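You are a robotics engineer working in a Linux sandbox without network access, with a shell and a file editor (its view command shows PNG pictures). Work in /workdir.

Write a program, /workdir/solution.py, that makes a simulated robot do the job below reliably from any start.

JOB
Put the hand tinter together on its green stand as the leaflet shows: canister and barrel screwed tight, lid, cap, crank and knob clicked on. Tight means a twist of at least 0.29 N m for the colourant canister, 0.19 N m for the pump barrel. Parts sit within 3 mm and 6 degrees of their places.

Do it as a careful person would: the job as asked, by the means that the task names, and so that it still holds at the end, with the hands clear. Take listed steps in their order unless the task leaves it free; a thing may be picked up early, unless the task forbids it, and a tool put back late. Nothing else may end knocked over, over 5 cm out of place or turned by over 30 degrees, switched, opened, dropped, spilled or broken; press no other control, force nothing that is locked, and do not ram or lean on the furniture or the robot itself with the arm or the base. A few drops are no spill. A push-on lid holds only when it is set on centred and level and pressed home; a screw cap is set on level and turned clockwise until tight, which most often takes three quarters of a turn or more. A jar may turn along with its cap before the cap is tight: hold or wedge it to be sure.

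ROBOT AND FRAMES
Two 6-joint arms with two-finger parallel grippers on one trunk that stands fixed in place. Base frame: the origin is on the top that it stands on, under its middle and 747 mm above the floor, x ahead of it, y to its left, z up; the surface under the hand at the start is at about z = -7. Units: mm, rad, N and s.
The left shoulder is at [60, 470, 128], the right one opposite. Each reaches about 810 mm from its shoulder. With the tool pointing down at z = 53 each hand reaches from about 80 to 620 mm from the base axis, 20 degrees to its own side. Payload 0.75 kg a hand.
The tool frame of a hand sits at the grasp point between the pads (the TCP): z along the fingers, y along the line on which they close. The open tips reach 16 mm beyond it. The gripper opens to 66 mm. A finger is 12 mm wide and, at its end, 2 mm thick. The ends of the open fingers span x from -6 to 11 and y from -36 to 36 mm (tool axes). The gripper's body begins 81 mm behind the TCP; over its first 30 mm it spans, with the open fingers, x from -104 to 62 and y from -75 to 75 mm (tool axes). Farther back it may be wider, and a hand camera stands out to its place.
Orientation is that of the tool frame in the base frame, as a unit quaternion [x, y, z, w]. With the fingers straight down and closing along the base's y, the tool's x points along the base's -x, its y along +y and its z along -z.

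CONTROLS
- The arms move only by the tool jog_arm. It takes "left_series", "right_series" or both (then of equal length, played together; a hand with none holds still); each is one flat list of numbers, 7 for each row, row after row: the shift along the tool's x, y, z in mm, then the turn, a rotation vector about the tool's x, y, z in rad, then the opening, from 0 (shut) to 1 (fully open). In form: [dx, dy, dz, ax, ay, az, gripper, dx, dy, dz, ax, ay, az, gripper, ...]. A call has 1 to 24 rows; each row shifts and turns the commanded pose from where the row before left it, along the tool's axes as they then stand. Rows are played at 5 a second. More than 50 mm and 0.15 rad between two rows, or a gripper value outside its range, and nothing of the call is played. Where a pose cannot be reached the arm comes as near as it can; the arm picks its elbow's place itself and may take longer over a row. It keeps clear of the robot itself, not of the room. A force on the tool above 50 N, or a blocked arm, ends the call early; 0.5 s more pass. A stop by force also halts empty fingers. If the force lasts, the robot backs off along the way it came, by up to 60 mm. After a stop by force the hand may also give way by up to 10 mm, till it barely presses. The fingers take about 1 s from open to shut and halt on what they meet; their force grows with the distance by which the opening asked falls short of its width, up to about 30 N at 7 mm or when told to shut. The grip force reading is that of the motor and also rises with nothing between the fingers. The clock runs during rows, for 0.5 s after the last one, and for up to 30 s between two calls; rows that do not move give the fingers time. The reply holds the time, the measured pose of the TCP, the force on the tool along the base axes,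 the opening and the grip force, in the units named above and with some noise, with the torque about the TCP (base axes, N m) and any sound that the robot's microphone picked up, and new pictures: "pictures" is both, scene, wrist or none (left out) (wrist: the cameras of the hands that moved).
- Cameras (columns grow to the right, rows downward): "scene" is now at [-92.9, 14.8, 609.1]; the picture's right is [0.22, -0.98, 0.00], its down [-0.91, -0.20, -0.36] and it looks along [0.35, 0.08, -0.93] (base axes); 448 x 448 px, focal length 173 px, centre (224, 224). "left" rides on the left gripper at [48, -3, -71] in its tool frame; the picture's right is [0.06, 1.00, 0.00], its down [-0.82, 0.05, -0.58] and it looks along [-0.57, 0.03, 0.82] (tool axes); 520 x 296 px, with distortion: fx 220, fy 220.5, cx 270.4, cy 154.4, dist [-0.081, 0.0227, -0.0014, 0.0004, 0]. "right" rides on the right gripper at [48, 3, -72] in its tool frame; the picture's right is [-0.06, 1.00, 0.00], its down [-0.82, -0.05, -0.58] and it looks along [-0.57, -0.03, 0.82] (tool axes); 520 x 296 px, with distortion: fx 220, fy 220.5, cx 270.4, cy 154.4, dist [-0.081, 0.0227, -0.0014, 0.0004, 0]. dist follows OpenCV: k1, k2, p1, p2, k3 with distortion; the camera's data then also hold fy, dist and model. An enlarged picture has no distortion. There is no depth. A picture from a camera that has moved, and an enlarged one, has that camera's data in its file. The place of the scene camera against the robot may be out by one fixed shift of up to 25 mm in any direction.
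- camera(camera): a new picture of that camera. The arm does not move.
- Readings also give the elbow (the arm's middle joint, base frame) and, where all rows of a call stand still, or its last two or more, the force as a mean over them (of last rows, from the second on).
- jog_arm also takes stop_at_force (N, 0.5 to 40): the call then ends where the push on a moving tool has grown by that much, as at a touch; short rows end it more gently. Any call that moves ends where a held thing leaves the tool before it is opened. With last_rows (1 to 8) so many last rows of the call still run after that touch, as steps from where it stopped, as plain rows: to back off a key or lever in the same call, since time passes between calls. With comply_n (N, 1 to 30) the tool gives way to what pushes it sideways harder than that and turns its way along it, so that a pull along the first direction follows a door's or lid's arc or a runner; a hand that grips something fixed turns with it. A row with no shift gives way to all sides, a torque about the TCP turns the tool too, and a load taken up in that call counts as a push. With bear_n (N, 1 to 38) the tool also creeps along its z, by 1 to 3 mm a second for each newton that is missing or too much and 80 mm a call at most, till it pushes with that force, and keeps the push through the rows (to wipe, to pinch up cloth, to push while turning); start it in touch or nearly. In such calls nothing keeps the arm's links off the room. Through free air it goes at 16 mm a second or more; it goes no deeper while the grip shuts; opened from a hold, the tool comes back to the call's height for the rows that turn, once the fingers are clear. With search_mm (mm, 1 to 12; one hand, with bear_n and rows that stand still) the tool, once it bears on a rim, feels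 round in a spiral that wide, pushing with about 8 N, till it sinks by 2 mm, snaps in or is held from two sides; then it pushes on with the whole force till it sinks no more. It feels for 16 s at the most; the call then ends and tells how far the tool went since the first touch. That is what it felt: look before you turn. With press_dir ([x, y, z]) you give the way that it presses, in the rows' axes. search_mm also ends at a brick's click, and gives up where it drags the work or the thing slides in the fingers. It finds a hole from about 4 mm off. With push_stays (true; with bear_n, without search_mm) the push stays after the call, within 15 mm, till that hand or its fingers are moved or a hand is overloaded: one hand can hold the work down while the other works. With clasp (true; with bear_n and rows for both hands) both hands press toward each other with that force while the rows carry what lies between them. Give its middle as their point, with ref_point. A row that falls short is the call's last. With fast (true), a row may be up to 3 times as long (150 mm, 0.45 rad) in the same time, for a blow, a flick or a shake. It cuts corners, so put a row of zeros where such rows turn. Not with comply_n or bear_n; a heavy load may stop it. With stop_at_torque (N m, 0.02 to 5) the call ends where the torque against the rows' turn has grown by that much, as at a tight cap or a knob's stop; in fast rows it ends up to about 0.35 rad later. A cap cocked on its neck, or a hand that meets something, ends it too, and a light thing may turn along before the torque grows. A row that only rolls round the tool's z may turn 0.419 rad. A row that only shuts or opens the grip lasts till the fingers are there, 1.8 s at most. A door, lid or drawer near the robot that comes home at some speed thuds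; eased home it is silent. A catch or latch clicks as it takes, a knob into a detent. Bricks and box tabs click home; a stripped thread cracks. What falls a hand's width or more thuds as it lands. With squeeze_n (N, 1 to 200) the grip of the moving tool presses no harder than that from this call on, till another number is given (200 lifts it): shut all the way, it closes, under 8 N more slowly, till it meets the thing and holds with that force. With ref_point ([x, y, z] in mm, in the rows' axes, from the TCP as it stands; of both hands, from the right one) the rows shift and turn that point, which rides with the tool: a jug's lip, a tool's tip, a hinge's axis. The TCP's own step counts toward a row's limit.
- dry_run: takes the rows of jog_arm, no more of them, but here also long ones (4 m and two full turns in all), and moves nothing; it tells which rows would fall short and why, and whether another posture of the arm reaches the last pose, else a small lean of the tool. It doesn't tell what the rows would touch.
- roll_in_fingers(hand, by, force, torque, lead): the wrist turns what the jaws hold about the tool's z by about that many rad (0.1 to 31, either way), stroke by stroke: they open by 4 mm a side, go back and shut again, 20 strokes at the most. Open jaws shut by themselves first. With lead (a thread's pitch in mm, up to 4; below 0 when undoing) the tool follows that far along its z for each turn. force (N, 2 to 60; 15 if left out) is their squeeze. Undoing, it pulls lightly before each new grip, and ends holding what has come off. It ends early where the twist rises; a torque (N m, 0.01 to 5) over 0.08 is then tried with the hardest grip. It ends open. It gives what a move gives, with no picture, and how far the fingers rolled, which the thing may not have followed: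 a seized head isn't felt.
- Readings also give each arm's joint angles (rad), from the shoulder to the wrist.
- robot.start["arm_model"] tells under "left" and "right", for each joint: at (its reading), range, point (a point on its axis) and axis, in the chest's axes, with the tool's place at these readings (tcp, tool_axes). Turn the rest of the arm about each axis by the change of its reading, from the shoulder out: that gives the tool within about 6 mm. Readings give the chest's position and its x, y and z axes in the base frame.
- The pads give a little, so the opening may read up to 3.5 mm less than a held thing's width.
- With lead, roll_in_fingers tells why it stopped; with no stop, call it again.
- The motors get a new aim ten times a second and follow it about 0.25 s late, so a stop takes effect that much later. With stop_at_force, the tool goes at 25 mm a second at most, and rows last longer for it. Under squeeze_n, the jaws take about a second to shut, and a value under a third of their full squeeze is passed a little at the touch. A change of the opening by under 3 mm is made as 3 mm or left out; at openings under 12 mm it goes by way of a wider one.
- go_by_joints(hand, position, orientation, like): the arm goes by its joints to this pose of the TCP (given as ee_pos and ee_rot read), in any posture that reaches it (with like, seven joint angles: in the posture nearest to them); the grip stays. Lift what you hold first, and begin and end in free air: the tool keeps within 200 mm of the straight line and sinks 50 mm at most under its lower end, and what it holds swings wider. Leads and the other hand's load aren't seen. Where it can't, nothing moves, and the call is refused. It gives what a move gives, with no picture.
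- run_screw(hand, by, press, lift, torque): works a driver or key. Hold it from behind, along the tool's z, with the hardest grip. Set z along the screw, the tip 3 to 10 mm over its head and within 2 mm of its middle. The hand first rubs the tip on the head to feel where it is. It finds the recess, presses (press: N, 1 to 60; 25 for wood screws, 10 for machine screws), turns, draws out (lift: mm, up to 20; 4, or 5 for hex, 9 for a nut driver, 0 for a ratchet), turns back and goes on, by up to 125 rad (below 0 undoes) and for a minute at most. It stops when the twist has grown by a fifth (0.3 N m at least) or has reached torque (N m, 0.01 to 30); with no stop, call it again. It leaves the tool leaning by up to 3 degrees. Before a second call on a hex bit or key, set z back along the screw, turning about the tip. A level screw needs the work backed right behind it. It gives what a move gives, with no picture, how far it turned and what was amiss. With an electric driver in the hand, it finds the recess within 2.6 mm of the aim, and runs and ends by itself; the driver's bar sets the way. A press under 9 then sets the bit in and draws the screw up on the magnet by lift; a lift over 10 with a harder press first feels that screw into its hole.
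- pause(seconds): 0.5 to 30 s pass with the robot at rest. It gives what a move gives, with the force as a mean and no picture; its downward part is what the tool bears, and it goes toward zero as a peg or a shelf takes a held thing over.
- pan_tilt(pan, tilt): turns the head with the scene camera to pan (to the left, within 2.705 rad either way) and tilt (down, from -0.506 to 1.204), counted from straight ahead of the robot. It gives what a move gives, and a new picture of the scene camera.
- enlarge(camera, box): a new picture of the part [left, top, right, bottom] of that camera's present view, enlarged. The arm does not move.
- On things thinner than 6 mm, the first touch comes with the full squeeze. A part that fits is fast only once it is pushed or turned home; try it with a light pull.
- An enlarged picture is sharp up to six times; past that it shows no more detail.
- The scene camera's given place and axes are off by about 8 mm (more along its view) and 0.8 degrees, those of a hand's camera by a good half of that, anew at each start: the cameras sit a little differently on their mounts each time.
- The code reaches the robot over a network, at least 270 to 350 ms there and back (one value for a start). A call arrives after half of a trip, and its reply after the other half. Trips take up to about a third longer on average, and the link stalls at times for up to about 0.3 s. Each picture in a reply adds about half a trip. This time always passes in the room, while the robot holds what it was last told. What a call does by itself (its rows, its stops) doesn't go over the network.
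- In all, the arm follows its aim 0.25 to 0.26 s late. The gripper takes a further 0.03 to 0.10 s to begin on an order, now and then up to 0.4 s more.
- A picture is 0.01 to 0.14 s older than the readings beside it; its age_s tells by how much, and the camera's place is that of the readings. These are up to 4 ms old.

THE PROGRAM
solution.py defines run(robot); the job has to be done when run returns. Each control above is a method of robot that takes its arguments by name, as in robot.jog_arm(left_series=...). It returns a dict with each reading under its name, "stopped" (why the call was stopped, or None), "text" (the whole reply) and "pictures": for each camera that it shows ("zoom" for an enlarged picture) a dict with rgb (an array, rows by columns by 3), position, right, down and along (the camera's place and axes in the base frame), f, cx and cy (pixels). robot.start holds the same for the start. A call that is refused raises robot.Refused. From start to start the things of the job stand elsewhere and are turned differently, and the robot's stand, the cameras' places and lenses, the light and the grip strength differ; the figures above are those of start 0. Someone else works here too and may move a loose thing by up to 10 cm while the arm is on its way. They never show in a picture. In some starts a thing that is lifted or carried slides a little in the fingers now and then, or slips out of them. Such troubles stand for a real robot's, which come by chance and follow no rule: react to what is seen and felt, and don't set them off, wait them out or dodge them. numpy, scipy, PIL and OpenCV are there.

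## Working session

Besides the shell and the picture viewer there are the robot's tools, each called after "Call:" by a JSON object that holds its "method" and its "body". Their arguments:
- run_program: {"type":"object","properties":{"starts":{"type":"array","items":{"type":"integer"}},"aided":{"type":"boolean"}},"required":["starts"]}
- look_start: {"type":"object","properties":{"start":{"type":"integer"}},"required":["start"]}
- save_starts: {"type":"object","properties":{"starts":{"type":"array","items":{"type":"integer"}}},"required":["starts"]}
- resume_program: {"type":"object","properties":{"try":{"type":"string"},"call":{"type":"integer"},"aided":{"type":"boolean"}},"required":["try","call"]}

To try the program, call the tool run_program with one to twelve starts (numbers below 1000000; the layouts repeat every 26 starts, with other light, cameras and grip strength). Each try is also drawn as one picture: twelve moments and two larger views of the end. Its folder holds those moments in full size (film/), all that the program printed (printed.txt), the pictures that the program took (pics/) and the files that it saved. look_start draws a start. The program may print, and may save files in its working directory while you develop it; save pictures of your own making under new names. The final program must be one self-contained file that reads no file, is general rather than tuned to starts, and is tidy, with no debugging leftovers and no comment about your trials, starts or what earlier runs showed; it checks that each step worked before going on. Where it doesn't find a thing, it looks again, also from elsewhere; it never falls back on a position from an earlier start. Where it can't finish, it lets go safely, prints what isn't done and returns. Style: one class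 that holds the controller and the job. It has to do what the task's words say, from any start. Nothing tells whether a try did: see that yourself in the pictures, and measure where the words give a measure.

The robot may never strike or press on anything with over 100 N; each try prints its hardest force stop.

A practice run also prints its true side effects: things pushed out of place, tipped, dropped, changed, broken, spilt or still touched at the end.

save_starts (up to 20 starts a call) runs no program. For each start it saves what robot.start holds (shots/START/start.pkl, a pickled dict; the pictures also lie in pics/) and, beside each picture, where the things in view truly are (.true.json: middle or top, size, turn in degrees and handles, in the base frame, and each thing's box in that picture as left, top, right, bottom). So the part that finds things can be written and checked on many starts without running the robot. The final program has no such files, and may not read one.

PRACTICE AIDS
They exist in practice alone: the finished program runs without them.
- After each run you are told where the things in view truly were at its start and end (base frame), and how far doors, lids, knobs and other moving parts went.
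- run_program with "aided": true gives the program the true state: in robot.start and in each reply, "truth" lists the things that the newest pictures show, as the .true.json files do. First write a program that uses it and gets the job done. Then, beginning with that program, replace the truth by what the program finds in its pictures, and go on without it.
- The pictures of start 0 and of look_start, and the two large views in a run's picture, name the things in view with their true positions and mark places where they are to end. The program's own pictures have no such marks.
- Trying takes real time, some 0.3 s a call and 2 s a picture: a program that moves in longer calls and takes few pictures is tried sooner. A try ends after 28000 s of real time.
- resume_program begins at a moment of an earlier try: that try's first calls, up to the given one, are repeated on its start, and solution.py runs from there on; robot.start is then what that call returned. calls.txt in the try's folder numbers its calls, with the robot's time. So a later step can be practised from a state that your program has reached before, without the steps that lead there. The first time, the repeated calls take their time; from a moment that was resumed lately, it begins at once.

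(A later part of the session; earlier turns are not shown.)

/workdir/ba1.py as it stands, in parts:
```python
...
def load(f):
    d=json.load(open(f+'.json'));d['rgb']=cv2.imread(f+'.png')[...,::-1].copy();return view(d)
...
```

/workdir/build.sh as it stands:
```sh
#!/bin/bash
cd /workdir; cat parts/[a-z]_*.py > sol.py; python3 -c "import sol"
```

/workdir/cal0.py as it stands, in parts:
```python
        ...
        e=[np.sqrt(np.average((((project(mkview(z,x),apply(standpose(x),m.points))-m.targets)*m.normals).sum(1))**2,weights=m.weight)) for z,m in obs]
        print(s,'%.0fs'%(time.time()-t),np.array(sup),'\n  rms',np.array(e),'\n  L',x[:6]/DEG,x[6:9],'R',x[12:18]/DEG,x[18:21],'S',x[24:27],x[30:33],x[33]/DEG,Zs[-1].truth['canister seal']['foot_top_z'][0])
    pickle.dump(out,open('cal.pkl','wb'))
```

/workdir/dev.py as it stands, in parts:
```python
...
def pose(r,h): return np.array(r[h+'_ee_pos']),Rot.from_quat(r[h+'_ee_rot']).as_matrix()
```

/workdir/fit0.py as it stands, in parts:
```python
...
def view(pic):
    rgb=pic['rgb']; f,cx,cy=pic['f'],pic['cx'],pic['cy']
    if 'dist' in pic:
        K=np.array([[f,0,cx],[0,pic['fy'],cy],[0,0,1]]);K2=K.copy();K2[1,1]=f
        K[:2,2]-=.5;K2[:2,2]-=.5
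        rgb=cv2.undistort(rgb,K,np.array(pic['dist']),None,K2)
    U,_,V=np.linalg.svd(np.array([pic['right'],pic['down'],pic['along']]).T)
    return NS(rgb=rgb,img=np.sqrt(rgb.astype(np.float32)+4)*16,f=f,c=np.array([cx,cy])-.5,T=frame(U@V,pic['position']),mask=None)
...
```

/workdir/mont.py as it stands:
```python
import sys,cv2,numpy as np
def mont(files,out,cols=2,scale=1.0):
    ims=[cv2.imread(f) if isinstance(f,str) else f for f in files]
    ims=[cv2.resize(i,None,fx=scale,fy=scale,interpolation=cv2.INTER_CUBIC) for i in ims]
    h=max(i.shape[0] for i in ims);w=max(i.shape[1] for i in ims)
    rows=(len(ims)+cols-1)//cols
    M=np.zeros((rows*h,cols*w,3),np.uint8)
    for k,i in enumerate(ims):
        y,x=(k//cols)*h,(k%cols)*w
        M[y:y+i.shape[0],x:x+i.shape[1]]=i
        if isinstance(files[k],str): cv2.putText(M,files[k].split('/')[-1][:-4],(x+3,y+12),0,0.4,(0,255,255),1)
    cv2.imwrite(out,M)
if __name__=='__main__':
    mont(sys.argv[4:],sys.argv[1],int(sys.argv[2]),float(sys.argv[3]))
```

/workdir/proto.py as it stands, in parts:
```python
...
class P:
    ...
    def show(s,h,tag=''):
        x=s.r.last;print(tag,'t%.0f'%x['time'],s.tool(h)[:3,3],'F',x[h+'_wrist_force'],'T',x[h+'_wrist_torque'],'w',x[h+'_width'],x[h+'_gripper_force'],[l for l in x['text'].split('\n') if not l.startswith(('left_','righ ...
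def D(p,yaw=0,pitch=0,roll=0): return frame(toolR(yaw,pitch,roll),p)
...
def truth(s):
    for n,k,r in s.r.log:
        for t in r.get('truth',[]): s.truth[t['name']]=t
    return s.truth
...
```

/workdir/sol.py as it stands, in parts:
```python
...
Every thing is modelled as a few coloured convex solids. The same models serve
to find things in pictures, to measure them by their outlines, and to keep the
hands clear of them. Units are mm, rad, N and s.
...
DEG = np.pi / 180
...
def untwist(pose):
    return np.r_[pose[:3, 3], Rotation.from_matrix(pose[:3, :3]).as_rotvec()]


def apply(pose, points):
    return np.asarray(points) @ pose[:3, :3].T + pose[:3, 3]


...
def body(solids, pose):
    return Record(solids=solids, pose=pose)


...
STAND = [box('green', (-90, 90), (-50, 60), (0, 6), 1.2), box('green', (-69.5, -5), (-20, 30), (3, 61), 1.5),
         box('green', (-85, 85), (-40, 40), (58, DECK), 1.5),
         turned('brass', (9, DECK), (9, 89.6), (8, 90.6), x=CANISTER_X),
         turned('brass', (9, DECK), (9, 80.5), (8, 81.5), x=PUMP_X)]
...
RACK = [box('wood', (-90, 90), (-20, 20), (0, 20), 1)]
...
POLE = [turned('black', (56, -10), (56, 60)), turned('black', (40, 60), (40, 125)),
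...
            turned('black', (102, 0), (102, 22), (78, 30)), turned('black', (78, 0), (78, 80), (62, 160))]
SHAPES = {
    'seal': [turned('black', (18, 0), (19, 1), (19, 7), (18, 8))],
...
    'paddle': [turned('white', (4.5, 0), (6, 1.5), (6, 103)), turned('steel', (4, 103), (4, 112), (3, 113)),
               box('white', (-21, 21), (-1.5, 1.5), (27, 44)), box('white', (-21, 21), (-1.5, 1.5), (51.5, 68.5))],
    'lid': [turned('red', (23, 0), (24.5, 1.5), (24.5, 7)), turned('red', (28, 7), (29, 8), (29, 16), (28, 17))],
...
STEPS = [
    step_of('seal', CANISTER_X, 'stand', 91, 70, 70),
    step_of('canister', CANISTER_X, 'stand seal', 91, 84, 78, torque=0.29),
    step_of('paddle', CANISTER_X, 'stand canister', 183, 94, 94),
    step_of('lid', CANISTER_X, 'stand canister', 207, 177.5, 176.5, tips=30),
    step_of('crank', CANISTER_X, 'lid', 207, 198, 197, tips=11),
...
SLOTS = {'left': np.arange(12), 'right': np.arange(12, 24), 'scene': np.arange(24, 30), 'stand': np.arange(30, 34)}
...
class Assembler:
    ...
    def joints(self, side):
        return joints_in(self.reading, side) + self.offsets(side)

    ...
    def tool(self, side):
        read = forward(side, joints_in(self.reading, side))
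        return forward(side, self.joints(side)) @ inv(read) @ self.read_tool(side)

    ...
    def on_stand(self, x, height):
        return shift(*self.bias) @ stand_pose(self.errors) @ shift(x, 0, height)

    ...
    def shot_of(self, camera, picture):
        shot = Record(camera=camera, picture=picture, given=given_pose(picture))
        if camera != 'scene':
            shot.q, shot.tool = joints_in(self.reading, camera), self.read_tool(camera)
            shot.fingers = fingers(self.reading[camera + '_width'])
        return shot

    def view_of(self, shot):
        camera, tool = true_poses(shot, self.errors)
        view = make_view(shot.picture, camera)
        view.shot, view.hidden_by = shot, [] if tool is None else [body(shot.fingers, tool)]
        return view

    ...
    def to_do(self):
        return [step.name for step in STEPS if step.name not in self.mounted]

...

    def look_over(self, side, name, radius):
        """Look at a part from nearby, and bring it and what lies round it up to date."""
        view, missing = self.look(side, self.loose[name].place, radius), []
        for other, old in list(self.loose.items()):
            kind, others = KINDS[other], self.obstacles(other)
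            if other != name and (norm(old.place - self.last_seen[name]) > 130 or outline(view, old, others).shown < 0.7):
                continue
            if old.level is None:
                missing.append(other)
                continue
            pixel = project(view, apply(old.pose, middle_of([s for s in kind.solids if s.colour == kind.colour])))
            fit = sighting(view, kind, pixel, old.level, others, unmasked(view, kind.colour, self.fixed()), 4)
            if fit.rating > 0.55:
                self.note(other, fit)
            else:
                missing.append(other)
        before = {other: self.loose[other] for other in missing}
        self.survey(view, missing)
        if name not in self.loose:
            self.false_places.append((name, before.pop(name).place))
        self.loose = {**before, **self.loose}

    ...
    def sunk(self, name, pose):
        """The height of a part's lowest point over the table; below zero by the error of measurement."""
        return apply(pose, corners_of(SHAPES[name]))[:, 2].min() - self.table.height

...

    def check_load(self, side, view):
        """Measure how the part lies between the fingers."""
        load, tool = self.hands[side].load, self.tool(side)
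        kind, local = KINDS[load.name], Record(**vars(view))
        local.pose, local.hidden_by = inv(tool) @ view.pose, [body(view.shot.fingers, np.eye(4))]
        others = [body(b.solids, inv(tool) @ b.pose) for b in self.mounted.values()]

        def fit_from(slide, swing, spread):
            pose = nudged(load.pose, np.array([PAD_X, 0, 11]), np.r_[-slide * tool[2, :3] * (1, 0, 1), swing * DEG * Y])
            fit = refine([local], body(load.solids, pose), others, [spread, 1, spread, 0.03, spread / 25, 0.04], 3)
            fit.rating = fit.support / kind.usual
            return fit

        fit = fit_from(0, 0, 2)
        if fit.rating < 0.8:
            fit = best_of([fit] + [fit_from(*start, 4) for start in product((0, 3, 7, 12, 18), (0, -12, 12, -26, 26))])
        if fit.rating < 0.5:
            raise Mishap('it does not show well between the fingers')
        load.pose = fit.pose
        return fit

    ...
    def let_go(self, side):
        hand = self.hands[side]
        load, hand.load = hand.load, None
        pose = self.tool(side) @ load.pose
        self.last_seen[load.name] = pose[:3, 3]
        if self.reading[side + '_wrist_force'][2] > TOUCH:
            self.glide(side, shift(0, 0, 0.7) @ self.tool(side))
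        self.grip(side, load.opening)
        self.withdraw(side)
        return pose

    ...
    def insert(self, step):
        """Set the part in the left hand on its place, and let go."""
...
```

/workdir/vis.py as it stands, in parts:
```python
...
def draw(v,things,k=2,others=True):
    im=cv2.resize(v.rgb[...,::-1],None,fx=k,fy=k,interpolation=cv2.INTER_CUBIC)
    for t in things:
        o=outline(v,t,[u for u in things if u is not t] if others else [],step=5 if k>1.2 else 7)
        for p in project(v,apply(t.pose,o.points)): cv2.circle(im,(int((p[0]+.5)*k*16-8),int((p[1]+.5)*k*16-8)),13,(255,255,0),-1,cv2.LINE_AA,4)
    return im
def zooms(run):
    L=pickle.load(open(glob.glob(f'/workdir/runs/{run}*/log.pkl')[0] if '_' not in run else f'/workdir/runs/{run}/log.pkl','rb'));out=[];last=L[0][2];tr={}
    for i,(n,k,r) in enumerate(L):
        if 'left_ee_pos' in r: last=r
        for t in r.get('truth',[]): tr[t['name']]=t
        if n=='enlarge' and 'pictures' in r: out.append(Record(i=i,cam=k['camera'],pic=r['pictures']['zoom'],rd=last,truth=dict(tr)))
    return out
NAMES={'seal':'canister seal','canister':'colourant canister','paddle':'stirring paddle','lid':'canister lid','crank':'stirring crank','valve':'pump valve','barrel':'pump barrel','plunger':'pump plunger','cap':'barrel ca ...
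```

```bash
cd /workdir && wc -l parts/*; df -h . | tail -1; cat > trace.py <<'E'
import sys,pickle,time,os,traceback,glob
sys.path.insert(0,'/workdir')
import sol
from sol import *
from vis import draw,NAMES
np.set_printoptions(precision=1,suppress=True,linewidth=220)
class Log:
    def __init__(s,robot):
        s.r=robot;s.log=[('start',{},s.pack(robot.start))];s.Refused=robot.Refused;s.start=robot.start;s.truth={}
    def pack(s,r): return {**r,'pictures':{k:{**p,'rgb':cv2.imencode('.png',p['rgb'],[cv2.IMWRITE_PNG_COMPRESSION,1])[1]} for k,p in r.get('pictures',{}).items()}}
    def __getattr__(s,n):
        def f(**k):
            try: r=getattr(s.r,n)(**k)
            except s.Refused as e: s.log.append((n,k,{'refused':str(e)}));raise
            s.log.append((n,k,s.pack(r)))
            for t in r.get('truth',[]): s.truth[t['name']]=t
            heard=[l for l in r['text'].split('\n') if l.startswith('heard') or 'short' in l or 'first touch' in l]
            if r['stopped'] or heard:
                h='right' if 'right_series' in k else 'left'
                print('      #%d'%(len(s.log)-1),(r['stopped'] or '').split('): ')[-1].split(';')[0][:60],*[x[:150] for x in heard],'F',r.get(h+'_wrist_force'),'Tz',r.get(h+'_wrist_torque',[0])[-1],'w',r.get(h+'_width'),{a:b for a,b in k.items() if a in('bear_n',)} or '')
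            return r
        return f
class End(BaseException): pass
class Replay:
    class Refused(Exception): pass
    def __init__(s,run,upto=10**9):
        s.L=pickle.load(open(glob.glob(f'/workdir/runs/{run}/log.pkl')[0],'rb'));s.i=0;s.start=s.un(s.L[0][2]);s.upto=upto
    def un(s,r): return {**r,'pictures':{k:{**p,'rgb':cv2.imdecode(p['rgb'],1)} for k,p in r.get('pictures',{}).items()}}
    def __getattr__(s,n):
        def f(**k):
            s.i+=1
            if s.i>=min(len(s.L),s.upto) or s.L[s.i][0]!=n: raise End((s.i,n))
            if 'refused' in s.L[s.i][2]: raise s.Refused(s.L[s.i][2]['refused'])
            return s.un(s.L[s.i][2])
        return f
def six(T): e=untwist(T);return '%s %s'%(e[:3],e[3:]/DEG)
def slim(o):
    if isinstance(o,Record) and hasattr(o,'matches'): return Record(**{k:v for k,v in vars(o).items() if k!='matches'})
    if isinstance(o,dict): return {k:slim(v) for k,v in o.items()}
    if isinstance(o,list) and o and hasattr(o[0],'pose'): return [slim(v) for v in o]
    return o
KNOWN={**{id(v):k for k,v in SHAPES.items()},id(STAND):'STAND',id(RACK):'RACK',id(LEAFLET):'LEAFLET',id(POLE):'POLE',id(ARM_FOOT):'ARM_FOOT'}
class Pk(pickle.Pickler):
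    def persistent_id(s,o): return KNOWN.get(id(o))
class Un(pickle.Unpickler):
    def persistent_load(s,k): return SHAPES.get(k) or getattr(sol,k)
import io
def dumps(o): b=io.BytesIO();Pk(b).dump(o);return b.getvalue()
def loads(b): return Un(io.BytesIO(b)).load()
class T(Assembler):
    out='.'
    def __init__(s,r): super().__init__(r);s.states=[]
    def n(s): return len(s.robot.log)-1
    def keep(s,what,*a): s.states.append((s.n(),what,a,dumps({k:slim(v) for k,v in vars(s).items() if k not in('robot','states','reading')})))
    def say(s,*a): print('%4d t%.0f'%(s.n(),s.reading['time']),*a,flush=True)
    def pic(s,tag,view,things):
        im=draw(view,things,1,others=False);cv2.putText(im,'%d %s'%(s.n(),tag),(3,14),0,.5,(0,0,255));cv2.imwrite('%s/v%04d_%s.jpg'%(s.out,s.n(),tag),im)
    def calibrate(s,side,*a):
        super().calibrate(side,*a);e=s.errors[SLOTS[side]];s.say('cal',side,len(a[1]),e[:6]/DEG,e[6:9],'stand',s.errors[30:33],round(s.errors[33]/DEG,1))
    def survey(s,view,names):
        if not names: return
        s.keep('survey',list(names));super().survey(view,names);s.say('survey',view.shot.camera,{n:round(float(getattr(s.loose[n],'rating',s.loose[n].support)),2) if n in s.loose else None for n in names})
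        s.pic('survey',view,list(s.loose.values())+s.rack)
    def look_over(s,side,name,r):
        s.keep('look_over',side,name,r);old=s.loose[name].place;super().look_over(side,name,r);f=s.loose.get(name)
        s.say('  look',name,*(['r%.2f'%getattr(f,'rating',f.support),'moved',f.place-old,'tilt %.0f'%np.degrees(np.arccos(min(1,f.pose[2,2]))),'sunk %.1f'%s.sunk(name,f.pose)] if f else ['LOST']));s.pic('look',s.v,list(s.loose.values()))
    def look_at(s,*a): T.v=super().look_at(*a);return T.v
    def plan(s,step):
        s.keep('plan',step.name);t=time.time();p=super().plan(step)
        if not p.direct or p.score<-15 or time.time()-t>2: s.say('  plan',p.side,'direct' if p.direct else 'via %s z%.1f'%(p.goal[:2,3],p.goal[2,2]),'%.1f %.1fs'%(p.score,time.time()-t))
        return p
    def take(s,p):
        try: super().take(p)
        finally: s.say('  take',p.side,'score %.1f slant %.0f site %.0f'%(p.score,np.degrees(np.arccos(-p.grasp[2,2].clip(-1,1))),apply(p.grasp,[3.5,0,12])[2]),'w',s.reading[p.side+'_width'],p.tool[:3,3])
    def check_load(s,side,view):
        s.keep('check_load',side);l=s.hands[side].load;old=l.pose;f=None
        try: f=super().check_load(side,view)
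        finally:
            c=apply(inv(old),[3.5,0,11]);s.say('  load',f and 'r%.2f sh%.2f'%(f.rating,f.shown),apply(l.pose,c)-[3.5,0,11],untwist(l.pose@inv(old))[3:]/DEG);s.pic('load',view,[body(l.solids,s.tool(side)@l.pose)])
    def check_base(s,step,view,others):
        f=super().check_base(step,view,others);s.say('  base s%.2f sh%.2f'%(f.support,f.shown),s.bias)
    def lower(s,side,pose):
        h=super().lower(side,pose);s.say('  lower %.1f'%h,(s.tool(side)@s.hands[side].load.pose-pose)[:2,3],'F',s.reading[side+'_wrist_force']);return h
    def inspect(s,step,h):
        s.keep('inspect',step.name,h);F=[];b=sol.best_of
        def spy(x): F.append(b(x));return F[-1]
        sol.best_of=spy
        try: r=super().inspect(step,h)
        finally: sol.best_of=b
        f=F[-1];t=s.robot.truth.get(NAMES[step.name])
        s.say('  inspect',bool(r),'r%.2f s%.2f sh%.2f'%(f.rating,f.support,f.shown),six(inv(s.on_stand(step.x,h))@f.pose),t and(t['centre'],t['yaw'],t['tilt'],t['foot_top_z']) or '');s.pic('inspect',s.v,[f]);return r
    def fit_part(s,step,again): s.say('STEP',step.name,'again' if again else '','%.0fs'%(time.time()-T.t0));s.keep('step',step.name);return super().fit_part(step,again)
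    def search(s,name): s.say('search',name);s.keep('search',name);return super().search(name)
    def route(s,side,end):
        t=time.time()
        try: return super().route(side,end)
        except Mishap: s.keep('route',side,end);raise
        finally:
            if time.time()-t>1.5: s.say('  slow route %.1f'%(time.time()-t))
    def screw(s,step):
        s.keep('screw',step.name);T.rolls=[]
        try: super().screw(step)
        finally: s.say('  screw sum %.1f'%sum(r[0] for r in T.rolls),' '.join('%.1f/%.2f'%r for r in T.rolls))
    def roll(s,a,*b,**k):
        q=s.joints('left')[5];r=super().roll(a,*b,**k)
        if a>0: T.rolls.append((s.joints('left')[5]-q,s.reading['left_wrist_torque'][2]))
        return r
def state(run,n,what=None):
    S=pickle.load(open(glob.glob(f'/workdir/runs/{run}/states.pkl')[0],'rb'));x=[x for x in S if x[0]==n and what in(None,x[1])][0];return loads(x[3]),x[2]
def go(robot,resume=None):
    L=Log(robot);T.t0=time.time()
    if resume:
        a=T.__new__(T);st,args=state(*resume,'step');vars(a).update(st,robot=L,reading=robot.start,states=[])
        if 'left_ee_pos' not in robot.start: a.reading=L.pause(seconds=.5)
        T.get_ready=lambda s:None;sol.STEPS[:]=[x for x in STEPS if x.name not in a.mounted]
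    else: a=T(L)
    try: a.run();a.say('END',a.to_do(),'%.0fs'%(time.time()-T.t0),'cpu %.0f'%time.process_time())
    finally: pickle.dump(L.log,open('log.pkl','wb'));pickle.dump(a.states,open('states.pkl','wb'))
def at(run,n,what):
    """assembler as it stood at call n, replaying the log from there"""
    R=Replay(run);L=Log(R);L.log=R.L[:n+1];R.i=n;a=T.__new__(T);st,args=state(run,n,what);T.t0=time.time();T.out='/tmp/o';os.makedirs(T.out,exist_ok=True)
    vars(a).update(st,robot=L,reading=[r for _,_,r in L.log if 'left_ee_pos' in r][-1],states=[]);return a,args
def lastview(a,n=None):
    _,k,r=a.robot.r.L[n or a.n()];return a.view_of(a.shot_of(k['camera'],a.robot.r.un(r)['pictures']['zoom']))
E
mv trace.py tracer.py; cat > solution.py <<'E'
import sys; sys.path.insert(0,'/workdir')
import tracer
def run(robot): tracer.go(robot)
E
python3 -c "import tracer"
```

```text
  174 parts/a_geometry.py
   96 parts/b_models.py
  141 parts/c_vision.py
  240 parts/d_search.py
  129 parts/e_arm.py
  253 parts/f_control.py
  223 parts/g_seeing.py
  447 parts/h_job.py
 1703 total
/dev/vda        252G  1.9G   80G   3% /
```

Call:
{"method": "run_program", "body": {"starts": [1], "aided": true}}

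```text
start 1: the program ran to its end; ended at 313 s after 152 calls; force stops 0; side effects: none; picture: runs/035_start1/film.png
truly, at the start (base frame, mm): canister seal middle [215.0, -12.0, -1.0], turned -115.0 degrees; stirring paddle middle [278.0, -32.0, 55.0], turned -92.0 degrees; pump valve middle [213.0, -148.0, 7.0], turned -30.0 degrees; pump plunger middle [276.0, -97.0, 52.0], turned -92.0 degrees; dose collar middle [87.0, -14.0, 2.0], turned -140.0 degrees; colourant canister middle [29.0, 147.0, 23.0], turned 32.0 degrees; canister lid middle [317.0, 224.0, 3.0], turned -56.0 degrees; stirring crank middle [284.0, 417.0, 4.0], turned -166.0 degrees; pump barrel middle [201.0, -214.0, 12.0], turned -28.0 degrees; barrel cap middle [4.0, -204.0, 3.0], turned -88.0 degrees; plunger knob middle [240.0, 260.0, 8.0], turned 140.0 degrees; leaflet middle [566.0, 14.0, 128.0], turned -92.0 degrees; teal t-shirt middle [282.0, -428.0, 27.0], its own corners (two of the hem, then the upper outer ends) [[203.0, -430.0, -4.0], [275.0, -423.0, -4.0], [327.0, -528.0, -4.0], [230.0, -349.0, -4.0]], the middle of its top edge [365.0, -453.0, 0.0], 20% lying open
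truly, at the end (base frame, mm): canister seal middle [187.0, 170.0, 83.0], turned -90.0 degrees; stirring paddle middle [278.0, -32.0, 55.0], turned -92.0 degrees; pump valve middle [213.0, -148.0, 7.0], turned -30.0 degrees; pump plunger middle [276.0, -97.0, 52.0], turned -92.0 degrees; dose collar middle [87.0, -14.0, 2.0], turned -140.0 degrees; colourant canister middle [29.0, 147.0, 23.0], turned 32.0 degrees; canister lid middle [317.0, 224.0, 3.0], turned -56.0 degrees; stirring crank middle [284.0, 417.0, 4.0], turned -166.0 degrees; pump barrel middle [201.0, -214.0, 12.0], turned -28.0 degrees; barrel cap middle [4.0, -204.0, 3.0], turned -88.0 degrees; plunger knob middle [240.0, 260.0, 8.0], turned 140.0 degrees; teal t-shirt middle [282.0, -428.0, 27.0], its own corners (two of the hem, then the upper outer ends) [[203.0, -430.0, -4.0], [275.0, -423.0, -4.0], [327.0, -528.0, -4.0], [230.0, -349.0, -4.0]], the middle of its top edge [365.0, -453.0, 0.0], 20% lying open; leaflet middle [510.0, -646.0, 128.0], turned -92.0 degrees
   0.6]
  99 t226   base s0.75 sh0.30 [-0.1 -0.1  0.4]
      #105 the force on the tool changed by as much as was asked F [-0.7, 0.4, -0.5] Tz 0.01 w 36.5 
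 105 t237   lower 1.1 [0.7 1.9] F [-0.7, 0.4, -0.5]
 108 t240   base s0.83 sh0.31 [-0.  -0.1  0.1]
 108 t240   inspect False r0.27 s0.25 sh1.00 [-1.1  1.   3.9] [-0.2 -0.2 -0. ] ([187.0, 170.0, 83.0], -90.0, 36, [65.0, 101.0])
seal: it does not sit on its place
 109 t243 STEP seal again 236s
 112 t247   base s0.76 sh0.32 [-0.3 -0.6 -0.7]
 112 t247   inspect False r0.77 s0.73 sh1.00 [-2.5  1.7 15.4] [-0.8 -1.1 -0. ] ([187.0, 170.0, 83.0], -90.0, 36, [65.0, 101.0])
 115 t251 survey left {'seal': None}
 115 t251   look seal LOST
seal: it is not where it was seen
 116 t254 STEP seal again 245s
 119 t258   base s0.72 sh0.33 [-0.4 -0.3 -0.7]
 119 t258   inspect False r0.78 s0.74 sh1.00 [-2.5  1.7 15.4] [-1.2 -1.2 -0. ] ([187.0, 170.0, 83.0], -90.0, 36, [65.0, 101.0])
 122 t262 survey left {'seal': None}
 122 t262   look seal LOST
seal: it is not where it was seen
 123 t264 STEP seal again 253s
 126 t268   base s0.76 sh0.32 [-0.7 -0.5 -0.9]
 126 t268   inspect False r0.79 s0.75 sh1.00 [-2.5  1.7 15.4] [-1.5 -0.9 -0. ] ([187.0, 170.0, 83.0], -90.0, 36, [65.0, 101.0])
 129 t273 survey left {'seal': None}
 129 t273   look seal LOST
seal: it is not where it was seen
 130 t276 STEP seal again 262s
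 133 t279   base s0.75 sh0.32 [-0.4 -0.3 -0.7]
 133 t279   inspect False r0.79 s0.75 sh1.00 [-2.5  1.7 15.4] [-1.1 -1.1 -0. ] ([187.0, 170.0, 83.0], -90.0, 36, [65.0, 101.0])
 136 t283 survey left {'seal': None}
 136 t283   look seal LOST
seal: it is not where it was seen
 137 t286 STEP seal again 270s
 140 t290   base s0.76 sh0.32 [-0.2 -0.2 -0.5]
 140 t290   inspect False r0.80 s0.76 sh1.00 [-2.5  1.6 15.4] [-1.9 -1.4 -0. ] ([187.0, 170.0, 83.0], -90.0, 36, [65.0, 101.0])
 143 t294 survey left {'seal': None}
 143 t294   look seal LOST
seal: it is not where it was seen
 144 t296 STEP seal again 278s
 147 t300   base s0.75 sh0.32 [-0.4 -0.4 -0.8]
 147 t300   inspect False r0.77 s0.74 sh1.00 [-2.5  1.7 15.4] [-1.2 -1.3 -0. ] ([187.0, 170.0, 83.0], -90.0, 36, [65.0, 101.0])
 150 t304 survey left {'seal': None}
 150 t304   look seal LOST
seal: it is not where it was seen
Giving up: the seal could not be fitted. Not done: seal, canister, paddle, lid, crank, valve, barrel, plunger, cap, collar, knob.
 152 t312 END ['seal', 'canister', 'paddle', 'lid', 'crank', 'valve', 'barrel', 'plunger', 'cap', 'collar', 'knob'] 290s cpu 22
```

```bash
cd /workdir && ls && ls runs | tail -20 && wc -l parts/* && cat build.sh && cat solution.py
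```

```text
__pycache__
ba0.py
ba1.py
ba2.py
build.sh
cal.pkl
cal0.py
cal1.py
cal2.py
cal3.py
cal4.py
crank0.py
det0.py
det1.py
dev.py
dims0.py
dims1.py
err0.py
err1.py
fing.py
fing2.py
fit0.py
gt.pkl
gt.py
gt2.py
mech.py
mont.py
parts
pics
proto.py
runs
shots
show_gt.py
sol.py
solution.py
start0
tracer.py
vis.py
016_start9
017_start0
018_start0
019_start0
020_start0
021_start0
022_start0
023_start0
024_start0
025_start0
026_start0
027_start0
028_start0
029_start0
030_start0
031_start0
032_start0
033_start0
034_start0
035_start1
  174 parts/a_geometry.py
   96 parts/b_models.py
  141 parts/c_vision.py
  240 parts/d_search.py
  129 parts/e_arm.py
  253 parts/f_control.py
  223 parts/g_seeing.py
  447 parts/h_job.py
 1703 total
#!/bin/bash
cd /workdir; cat parts/[a-z]_*.py > sol.py; python3 -c "import sol"
import sys; sys.path.insert(0,'/workdir')
import tracer
def run(robot): tracer.go(robot)
```

```bash
cd /workdir && cat parts/a_*.py parts/b_*.py
```

```text
"""Assemble the hand tinter on its stand, in the order of its leaflet.

Every thing is modelled as a few coloured convex solids. The same models serve
to find things in pictures, to measure them by their outlines, and to keep the
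hands clear of them. Units are mm, rad, N and s.
"""
import re
from functools import lru_cache
from itertools import groupby, product
from types import SimpleNamespace as Record

import cv2
import numpy as np
from numpy.linalg import inv, norm
from scipy.ndimage import gaussian_filter1d
from scipy.optimize import least_squares
from scipy.spatial import ConvexHull, cKDTree
from scipy.spatial.transform import Rotation

DEG = np.pi / 180
X, Y, Z = np.eye(3)


# ---------------------------------------------------------------- poses

def frame(rotation=np.eye(3), position=(0, 0, 0)):
    pose = np.eye(4)
    pose[:3, :3], pose[:3, 3] = rotation, position
    return pose


def shift(*position):
    return frame(position=position)


def turn(axis, angle):
    """The pose that turns about a unit axis through the origin; many angles give many poses."""
    x, y, z = axis
    k = np.array([[0, -z, y, 0], [z, 0, -x, 0], [-y, x, 0, 0], [0, 0, 0, 0]])
    angle = np.asarray(angle)[..., None, None]
    return np.eye(4) + np.sin(angle) * k + (1 - np.cos(angle)) * (k @ k)


def twist(vector):
    """The pose of six numbers: a shift and a rotation vector."""
    return frame(Rotation.from_rotvec(vector[3:]).as_matrix(), vector[:3])


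def untwist(pose):
    return np.r_[pose[:3, 3], Rotation.from_matrix(pose[:3, :3]).as_rotvec()]


def apply(pose, points):
    return np.asarray(points) @ pose[:3, :3].T + pose[:3, 3]


def unit(vector):
    return vector / np.maximum(norm(vector, axis=-1, keepdims=True), 1e-9)


def angle_between(a, b):
    return np.arccos(np.clip(((a[:3, :3] * b[:3, :3]).sum() - 1) / 2, -1, 1))


def between(start, end, step, angle=0.1):
    """Poses along a straight line, at most step and angle apart, without the first."""
    way, spin = end[:3, 3] - start[:3, 3], untwist(inv(start) @ end)[3:]
    shares = np.linspace(0, 1, int(max(norm(way) / step, norm(spin) / angle)) + 2)[1:]
    poses = start @ turn(unit(spin), norm(spin) * shares)
    poses[:, :3, 3] += shares[:, None] * way
    return poses


def pointing(heading, tilt=0.0, roll=0.0):
    """A tool that points down, raised by tilt toward heading, then rolled."""
    return turn(Z, heading) @ turn(Y, np.pi - tilt) @ turn(Z, roll)


# ---------------------------------------------------------------- solids

def solid(colour, points):
    hull = ConvexHull(points)
    corners = hull.points[hull.vertices]
    middle = (corners.min(0) + corners.max(0)) / 2
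    return Record(colour=colour, corners=corners, middle=middle,
                  radius=norm(corners - middle, axis=1).max(),
                  planes=np.unique(hull.equations.round(5), axis=0))


def turned(colour, *profile, x=0.0):
    """A solid of revolution from (radius, height) pairs."""
    angles = np.linspace(0, 2 * np.pi, 36, endpoint=False)
    return solid(colour, [(x + r * np.cos(a), r * np.sin(a), z)
                          for r, z in profile for a in angles])


def box(colour, xs, ys, zs, bevel=0.0):
    insets = bevel * (1 - np.eye(3))
    return solid(colour, [(x, y, z) for i, j, k in insets for x in (xs[0] + i, xs[1] - i)
                          for y in (ys[0] + j, ys[1] - j) for z in (zs[0] + k, zs[1] - k)])


def moved(solids, pose):
    return [solid(s.colour, apply(pose, s.corners)) for s in solids]


def body(solids, pose):
    return Record(solids=solids, pose=pose)


def corners_of(solids):
    return np.vstack([s.corners for s in solids])


def middle_of(solids):
    corners = corners_of(solids)
    return (corners.min(0) + corners.max(0)) / 2


def cast(bodies, eye, rays, skip=None):
    """How far each ray runs to the first solid, and that solid's colour."""
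    depth = np.full(len(rays), np.inf)
    colour = np.full(len(rays), '', object)
    for b in bodies:
        start, ways = apply(inv(b.pose), eye), rays @ b.pose[:3, :3]
        for s in b.solids:
            gap = s.middle - start
            near = np.flatnonzero(gap @ gap - (ways @ gap) ** 2 < s.radius ** 2)
            if s is skip or not len(near):
                continue
            slope = ways[near] @ s.planes[:, :3].T + 1e-12
            run = -(s.planes[:, :3] @ start + s.planes[:, 3]) / slope
            enter = np.where(slope < 0, run, -np.inf).max(1)
            leave = np.where(slope > 0, run, np.inf).min(1)
            first = (0 < enter) & (enter < leave) & (enter < depth[near])
            depth[near[first]], colour[near[first]] = enter[first], s.colour
    return depth, colour


def clearance(balls, bodies, enough=25.0):
    """For each set of balls (x, y, z, radius), the least gap to some bodies."""
    points, radii = balls.reshape(-1, 4)[:, :3], balls.reshape(-1, 4)[:, 3]
    gaps = np.full(len(points), float(enough))
    if not len(points):
        return np.zeros(0)
    low, high = points.T - radii - enough, points.T + radii + enough
    least, most = low.min(1), high.max(1)
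    for b in bodies:
        for s in b.solids:
            corners = apply(b.pose, s.corners)
            first, last = corners.min(0), corners.max(0)
            if np.all(first < most) and np.all(last > least):
                near = np.flatnonzero(((first[:, None] < high) & (last[:, None] > low)).all(0))
                planes = s.planes @ inv(b.pose)
                outside = (points[near] @ planes[:, :3].T + planes[:, 3]).max(1)
                gaps[near] = np.minimum(gaps[near], outside - radii[near])
    return gaps.reshape(balls.shape[:-1]).min(-1)


def placed(poses, balls):
    """The same balls at each of many poses."""
    points = balls[:, :3] @ np.swapaxes(poses[..., :3, :3], -1, -2) + poses[..., None, :3, 3]
    return np.concatenate([points, np.broadcast_to(balls[:, 3:], points.shape[:-1] + (1,))], -1)


def skin(solids):
    """Small balls spread over some solids."""
    points = []
    for s in solids:
        corners = s.corners[::max(1, len(s.corners) // 30)]
        low, high = s.corners[:, 2].min(), s.corners[:, 2].max()
        points += [corners] + [corners[::2] * (1, 1, 0) + z * Z for z in np.arange(low + 14, high - 5, 14)]
    return np.c_[np.vstack(points), np.ones(sum(map(len, points)))]


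# ---------------------------------------------------------------- the things

# The stand's frame: on the table under the middle of the top plate, x toward the pump.
CANISTER_X, PUMP_X, DECK = -40.0, 45.0, 70.0
STAND = [box('green', (-90, 90), (-50, 60), (0, 6), 1.2), box('green', (-69.5, -5), (-20, 30), (3, 61), 1.5),
         box('green', (-85, 85), (-40, 40), (58, DECK), 1.5),
         turned('brass', (9, DECK), (9, 89.6), (8, 90.6), x=CANISTER_X),
         turned('brass', (9, DECK), (9, 80.5), (8, 81.5), x=PUMP_X)]
LEAFLET = [solid('white', [(x, y, z) for x, z in ((0, 0), (193, 0), (135, 265)) for y in (-210, 210)])]
RACK = [box('wood', (-90, 90), (-20, 20), (0, 20), 1)]
RACK_PLACES = {'paddle': shift(-65, 0, 4), 'plunger': shift(0, 0, 4)}
POLE = [turned('black', (56, -10), (56, 60)), turned('black', (40, 60), (40, 125)),
        solid('black', corners_of([turned('black', (22, 100), (22, 110)), turned('black', (18, 490), (18, 500), x=-120)]))]
ARM_FOOT = [box('black', (-215, 106), (-106, 106), (-12, 0)), box('black', (-200, 0), (-55, 55), (0, 70)),
            turned('black', (102, 0), (102, 22), (78, 30)), turned('black', (78, 0), (78, 80), (62, 160))]

SHAPES = {
    'seal': [turned('black', (18, 0), (19, 1), (19, 7), (18, 8))],
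    'canister': [turned('grey', (27, 0), (28, 1), (28, 35.5)), turned('clear', (28, 35.5), (28, 105))],
    'paddle': [turned('white', (4.5, 0), (6, 1.5), (6, 103)), turned('steel', (4, 103), (4, 112), (3, 113)),
               box('white', (-21, 21), (-1.5, 1.5), (27, 44)), box('white', (-21, 21), (-1.5, 1.5), (51.5, 68.5))],
    'lid': [turned('red', (23, 0), (24.5, 1.5), (24.5, 7)), turned('red', (28, 7), (29, 8), (29, 16), (28, 17))],
    'crank': [turned('black', (11, 0), (11, 15), (9, 17)), box('black', (0, 40), (-6, 6), (0, 5)),
              turned('black', (4.5, 5), (6, 12), (6, 23), (4, 27), x=35)],
    'valve': [turned('brass', (3.5, 0), (5, 1.5), (5, 13)), turned('brass', (8, 13), (8, 22.5), (6.5, 24))],
    'barrel': [turned('grey', (17, 0), (18, 1), (18, 30)), turned('clear', (15, 30), (15, 95))],
    'plunger': [turned('white', (10.5, 0), (11.5, 1), (11.5, 14)), turned('steel', (6, 14), (6, 96)),
                turned('steel', (4, 96), (4, 105), (3, 106))],
    'cap': [turned('blue', (10, 0), (11.5, 1.5), (11.5, 7)), turned('blue', (16, 7), (17, 8), (17, 16.3), (16, 17.3))],
    'collar': [turned('yellow', (11, 0), (12, 1), (12, 13), (11, 14))],
    'knob': [turned('red', (9, 0), (10, 1), (10, 12)), turned('red', (10, 12), (15, 15), (15, 23), (11, 26))],
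}


def resting(solids, tilt, roll=0, spin=0):
    """The pose in which solids, turned by so many degrees, touch the ground."""
    pose = turn(Y, tilt * DEG) @ turn(X, roll * DEG) @ turn(Z, spin * DEG)
    return shift(0, 0, -apply(pose, corners_of(solids))[:, 2].min()) @ pose


def kind_of(solids, colour, patch, usual, *attitudes, step=12, sweep=180):
    """What to look for: a patch of colour so many mm wide, the share of the outline
    that usually shows as an edge, and the ways in which the thing can rest."""
    is_round = np.ptp(corners_of(solids), axis=0)[:2].std() < 0.1
    rests = [resting(solids, *np.atleast_1d(a)) for a in attitudes]
    return Record(solids=solids, colour=colour, patch=patch, usual=usual, is_round=is_round,
                  rests=[turn(Z, yaw * DEG) @ rest for rest in rests
                         for yaw in ([0] if is_round and abs(rest[2, 2]) > 0.99 else range(-sweep, sweep, step))])


def rack_with(*names):
    showing = {'paddle': SHAPES['paddle'], 'plunger': [turned('white', (11, 16), (11, 16.2)), *SHAPES['plunger'][1:]]}
    return kind_of(RACK + [s for name in names for s in moved(showing[name], RACK_PLACES[name])],
                   'white', 25, 0.62, 0, step=4)


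STAND_KIND = kind_of(STAND, 'green', 80, 0.9, 0, step=6)
LEAFLET_KIND = kind_of(LEAFLET, 'white', 250, 0.8, 0, step=4, sweep=60)
RACK_KINDS = {names: rack_with(*names) for names in (('paddle', 'plunger'), ('plunger',), ('paddle',))}
KINDS = {
    'seal': kind_of(SHAPES['seal'], 'black', 36, 0.95, 0),
    'canister': kind_of(SHAPES['canister'], 'grey', 45, 0.6, 0, 90, 180, step=8),
    'paddle': kind_of(SHAPES['paddle'], 'white', 35, 0.7, (90, 0, 78), (90, 0, 102), step=8),
    'lid': kind_of(SHAPES['lid'], 'red', 50, 0.8, 0, 180),
    'crank': kind_of(SHAPES['crank'], 'black', 30, 0.8, 0, (8, 90), (8, -90)),
    'valve': kind_of(SHAPES['valve'], 'brass', 17, 0.9, 0, 90, 180, step=20),
    'barrel': kind_of(SHAPES['barrel'], 'grey', 32, 0.62, 0, 92.6, 180, step=8),
    'plunger': kind_of(SHAPES['plunger'], 'white', 20, 0.7, 0, 93.8, step=5),
    'cap': kind_of(SHAPES['cap'], 'blue', 30, 0.8, 0, 49, 90, 180, step=20),
    'collar': kind_of(SHAPES['collar'], 'yellow', 23, 0.9, 0, 90, step=20),
    'knob': kind_of(SHAPES['knob'], 'red', 28, 0.85, 0, 70, 90, 180, step=20),
}


def step_of(name, x, on, entry, rest, home, torque=0.0, tips=0.0):
    """A step of the leaflet. The part goes at x, on the things named. Its foot may touch them from
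    the height entry on, comes to rest at rest, and is screwed with a torque, or pressed with the
    fingertips so far apart, to the height home."""
    return Record(name=name, x=x, on=on.split(), entry=entry, rest=rest, home=home, torque=torque, tips=tips)


STEPS = [
    step_of('seal', CANISTER_X, 'stand', 91, 70, 70),
    step_of('canister', CANISTER_X, 'stand seal', 91, 84, 78, torque=0.29),
    step_of('paddle', CANISTER_X, 'stand canister', 183, 94, 94),
    step_of('lid', CANISTER_X, 'stand canister', 207, 177.5, 176.5, tips=30),
    step_of('crank', CANISTER_X, 'lid', 207, 198, 197, tips=11),
    step_of('valve', PUMP_X, 'stand', 82, 71, 71),
    step_of('barrel', PUMP_X, 'stand', 95, 76, 70, torque=0.19),
    step_of('plunger', PUMP_X, 'stand barrel', 165, 98, 98),
    step_of('cap', PUMP_X, 'stand barrel', 204, 159.5, 158.5, tips=22),
    step_of('collar', PUMP_X, 'lid cap', 204, 176, 176),
    step_of('knob', PUMP_X, 'lid cap collar', 204, 195, 194, tips=5),
]
```

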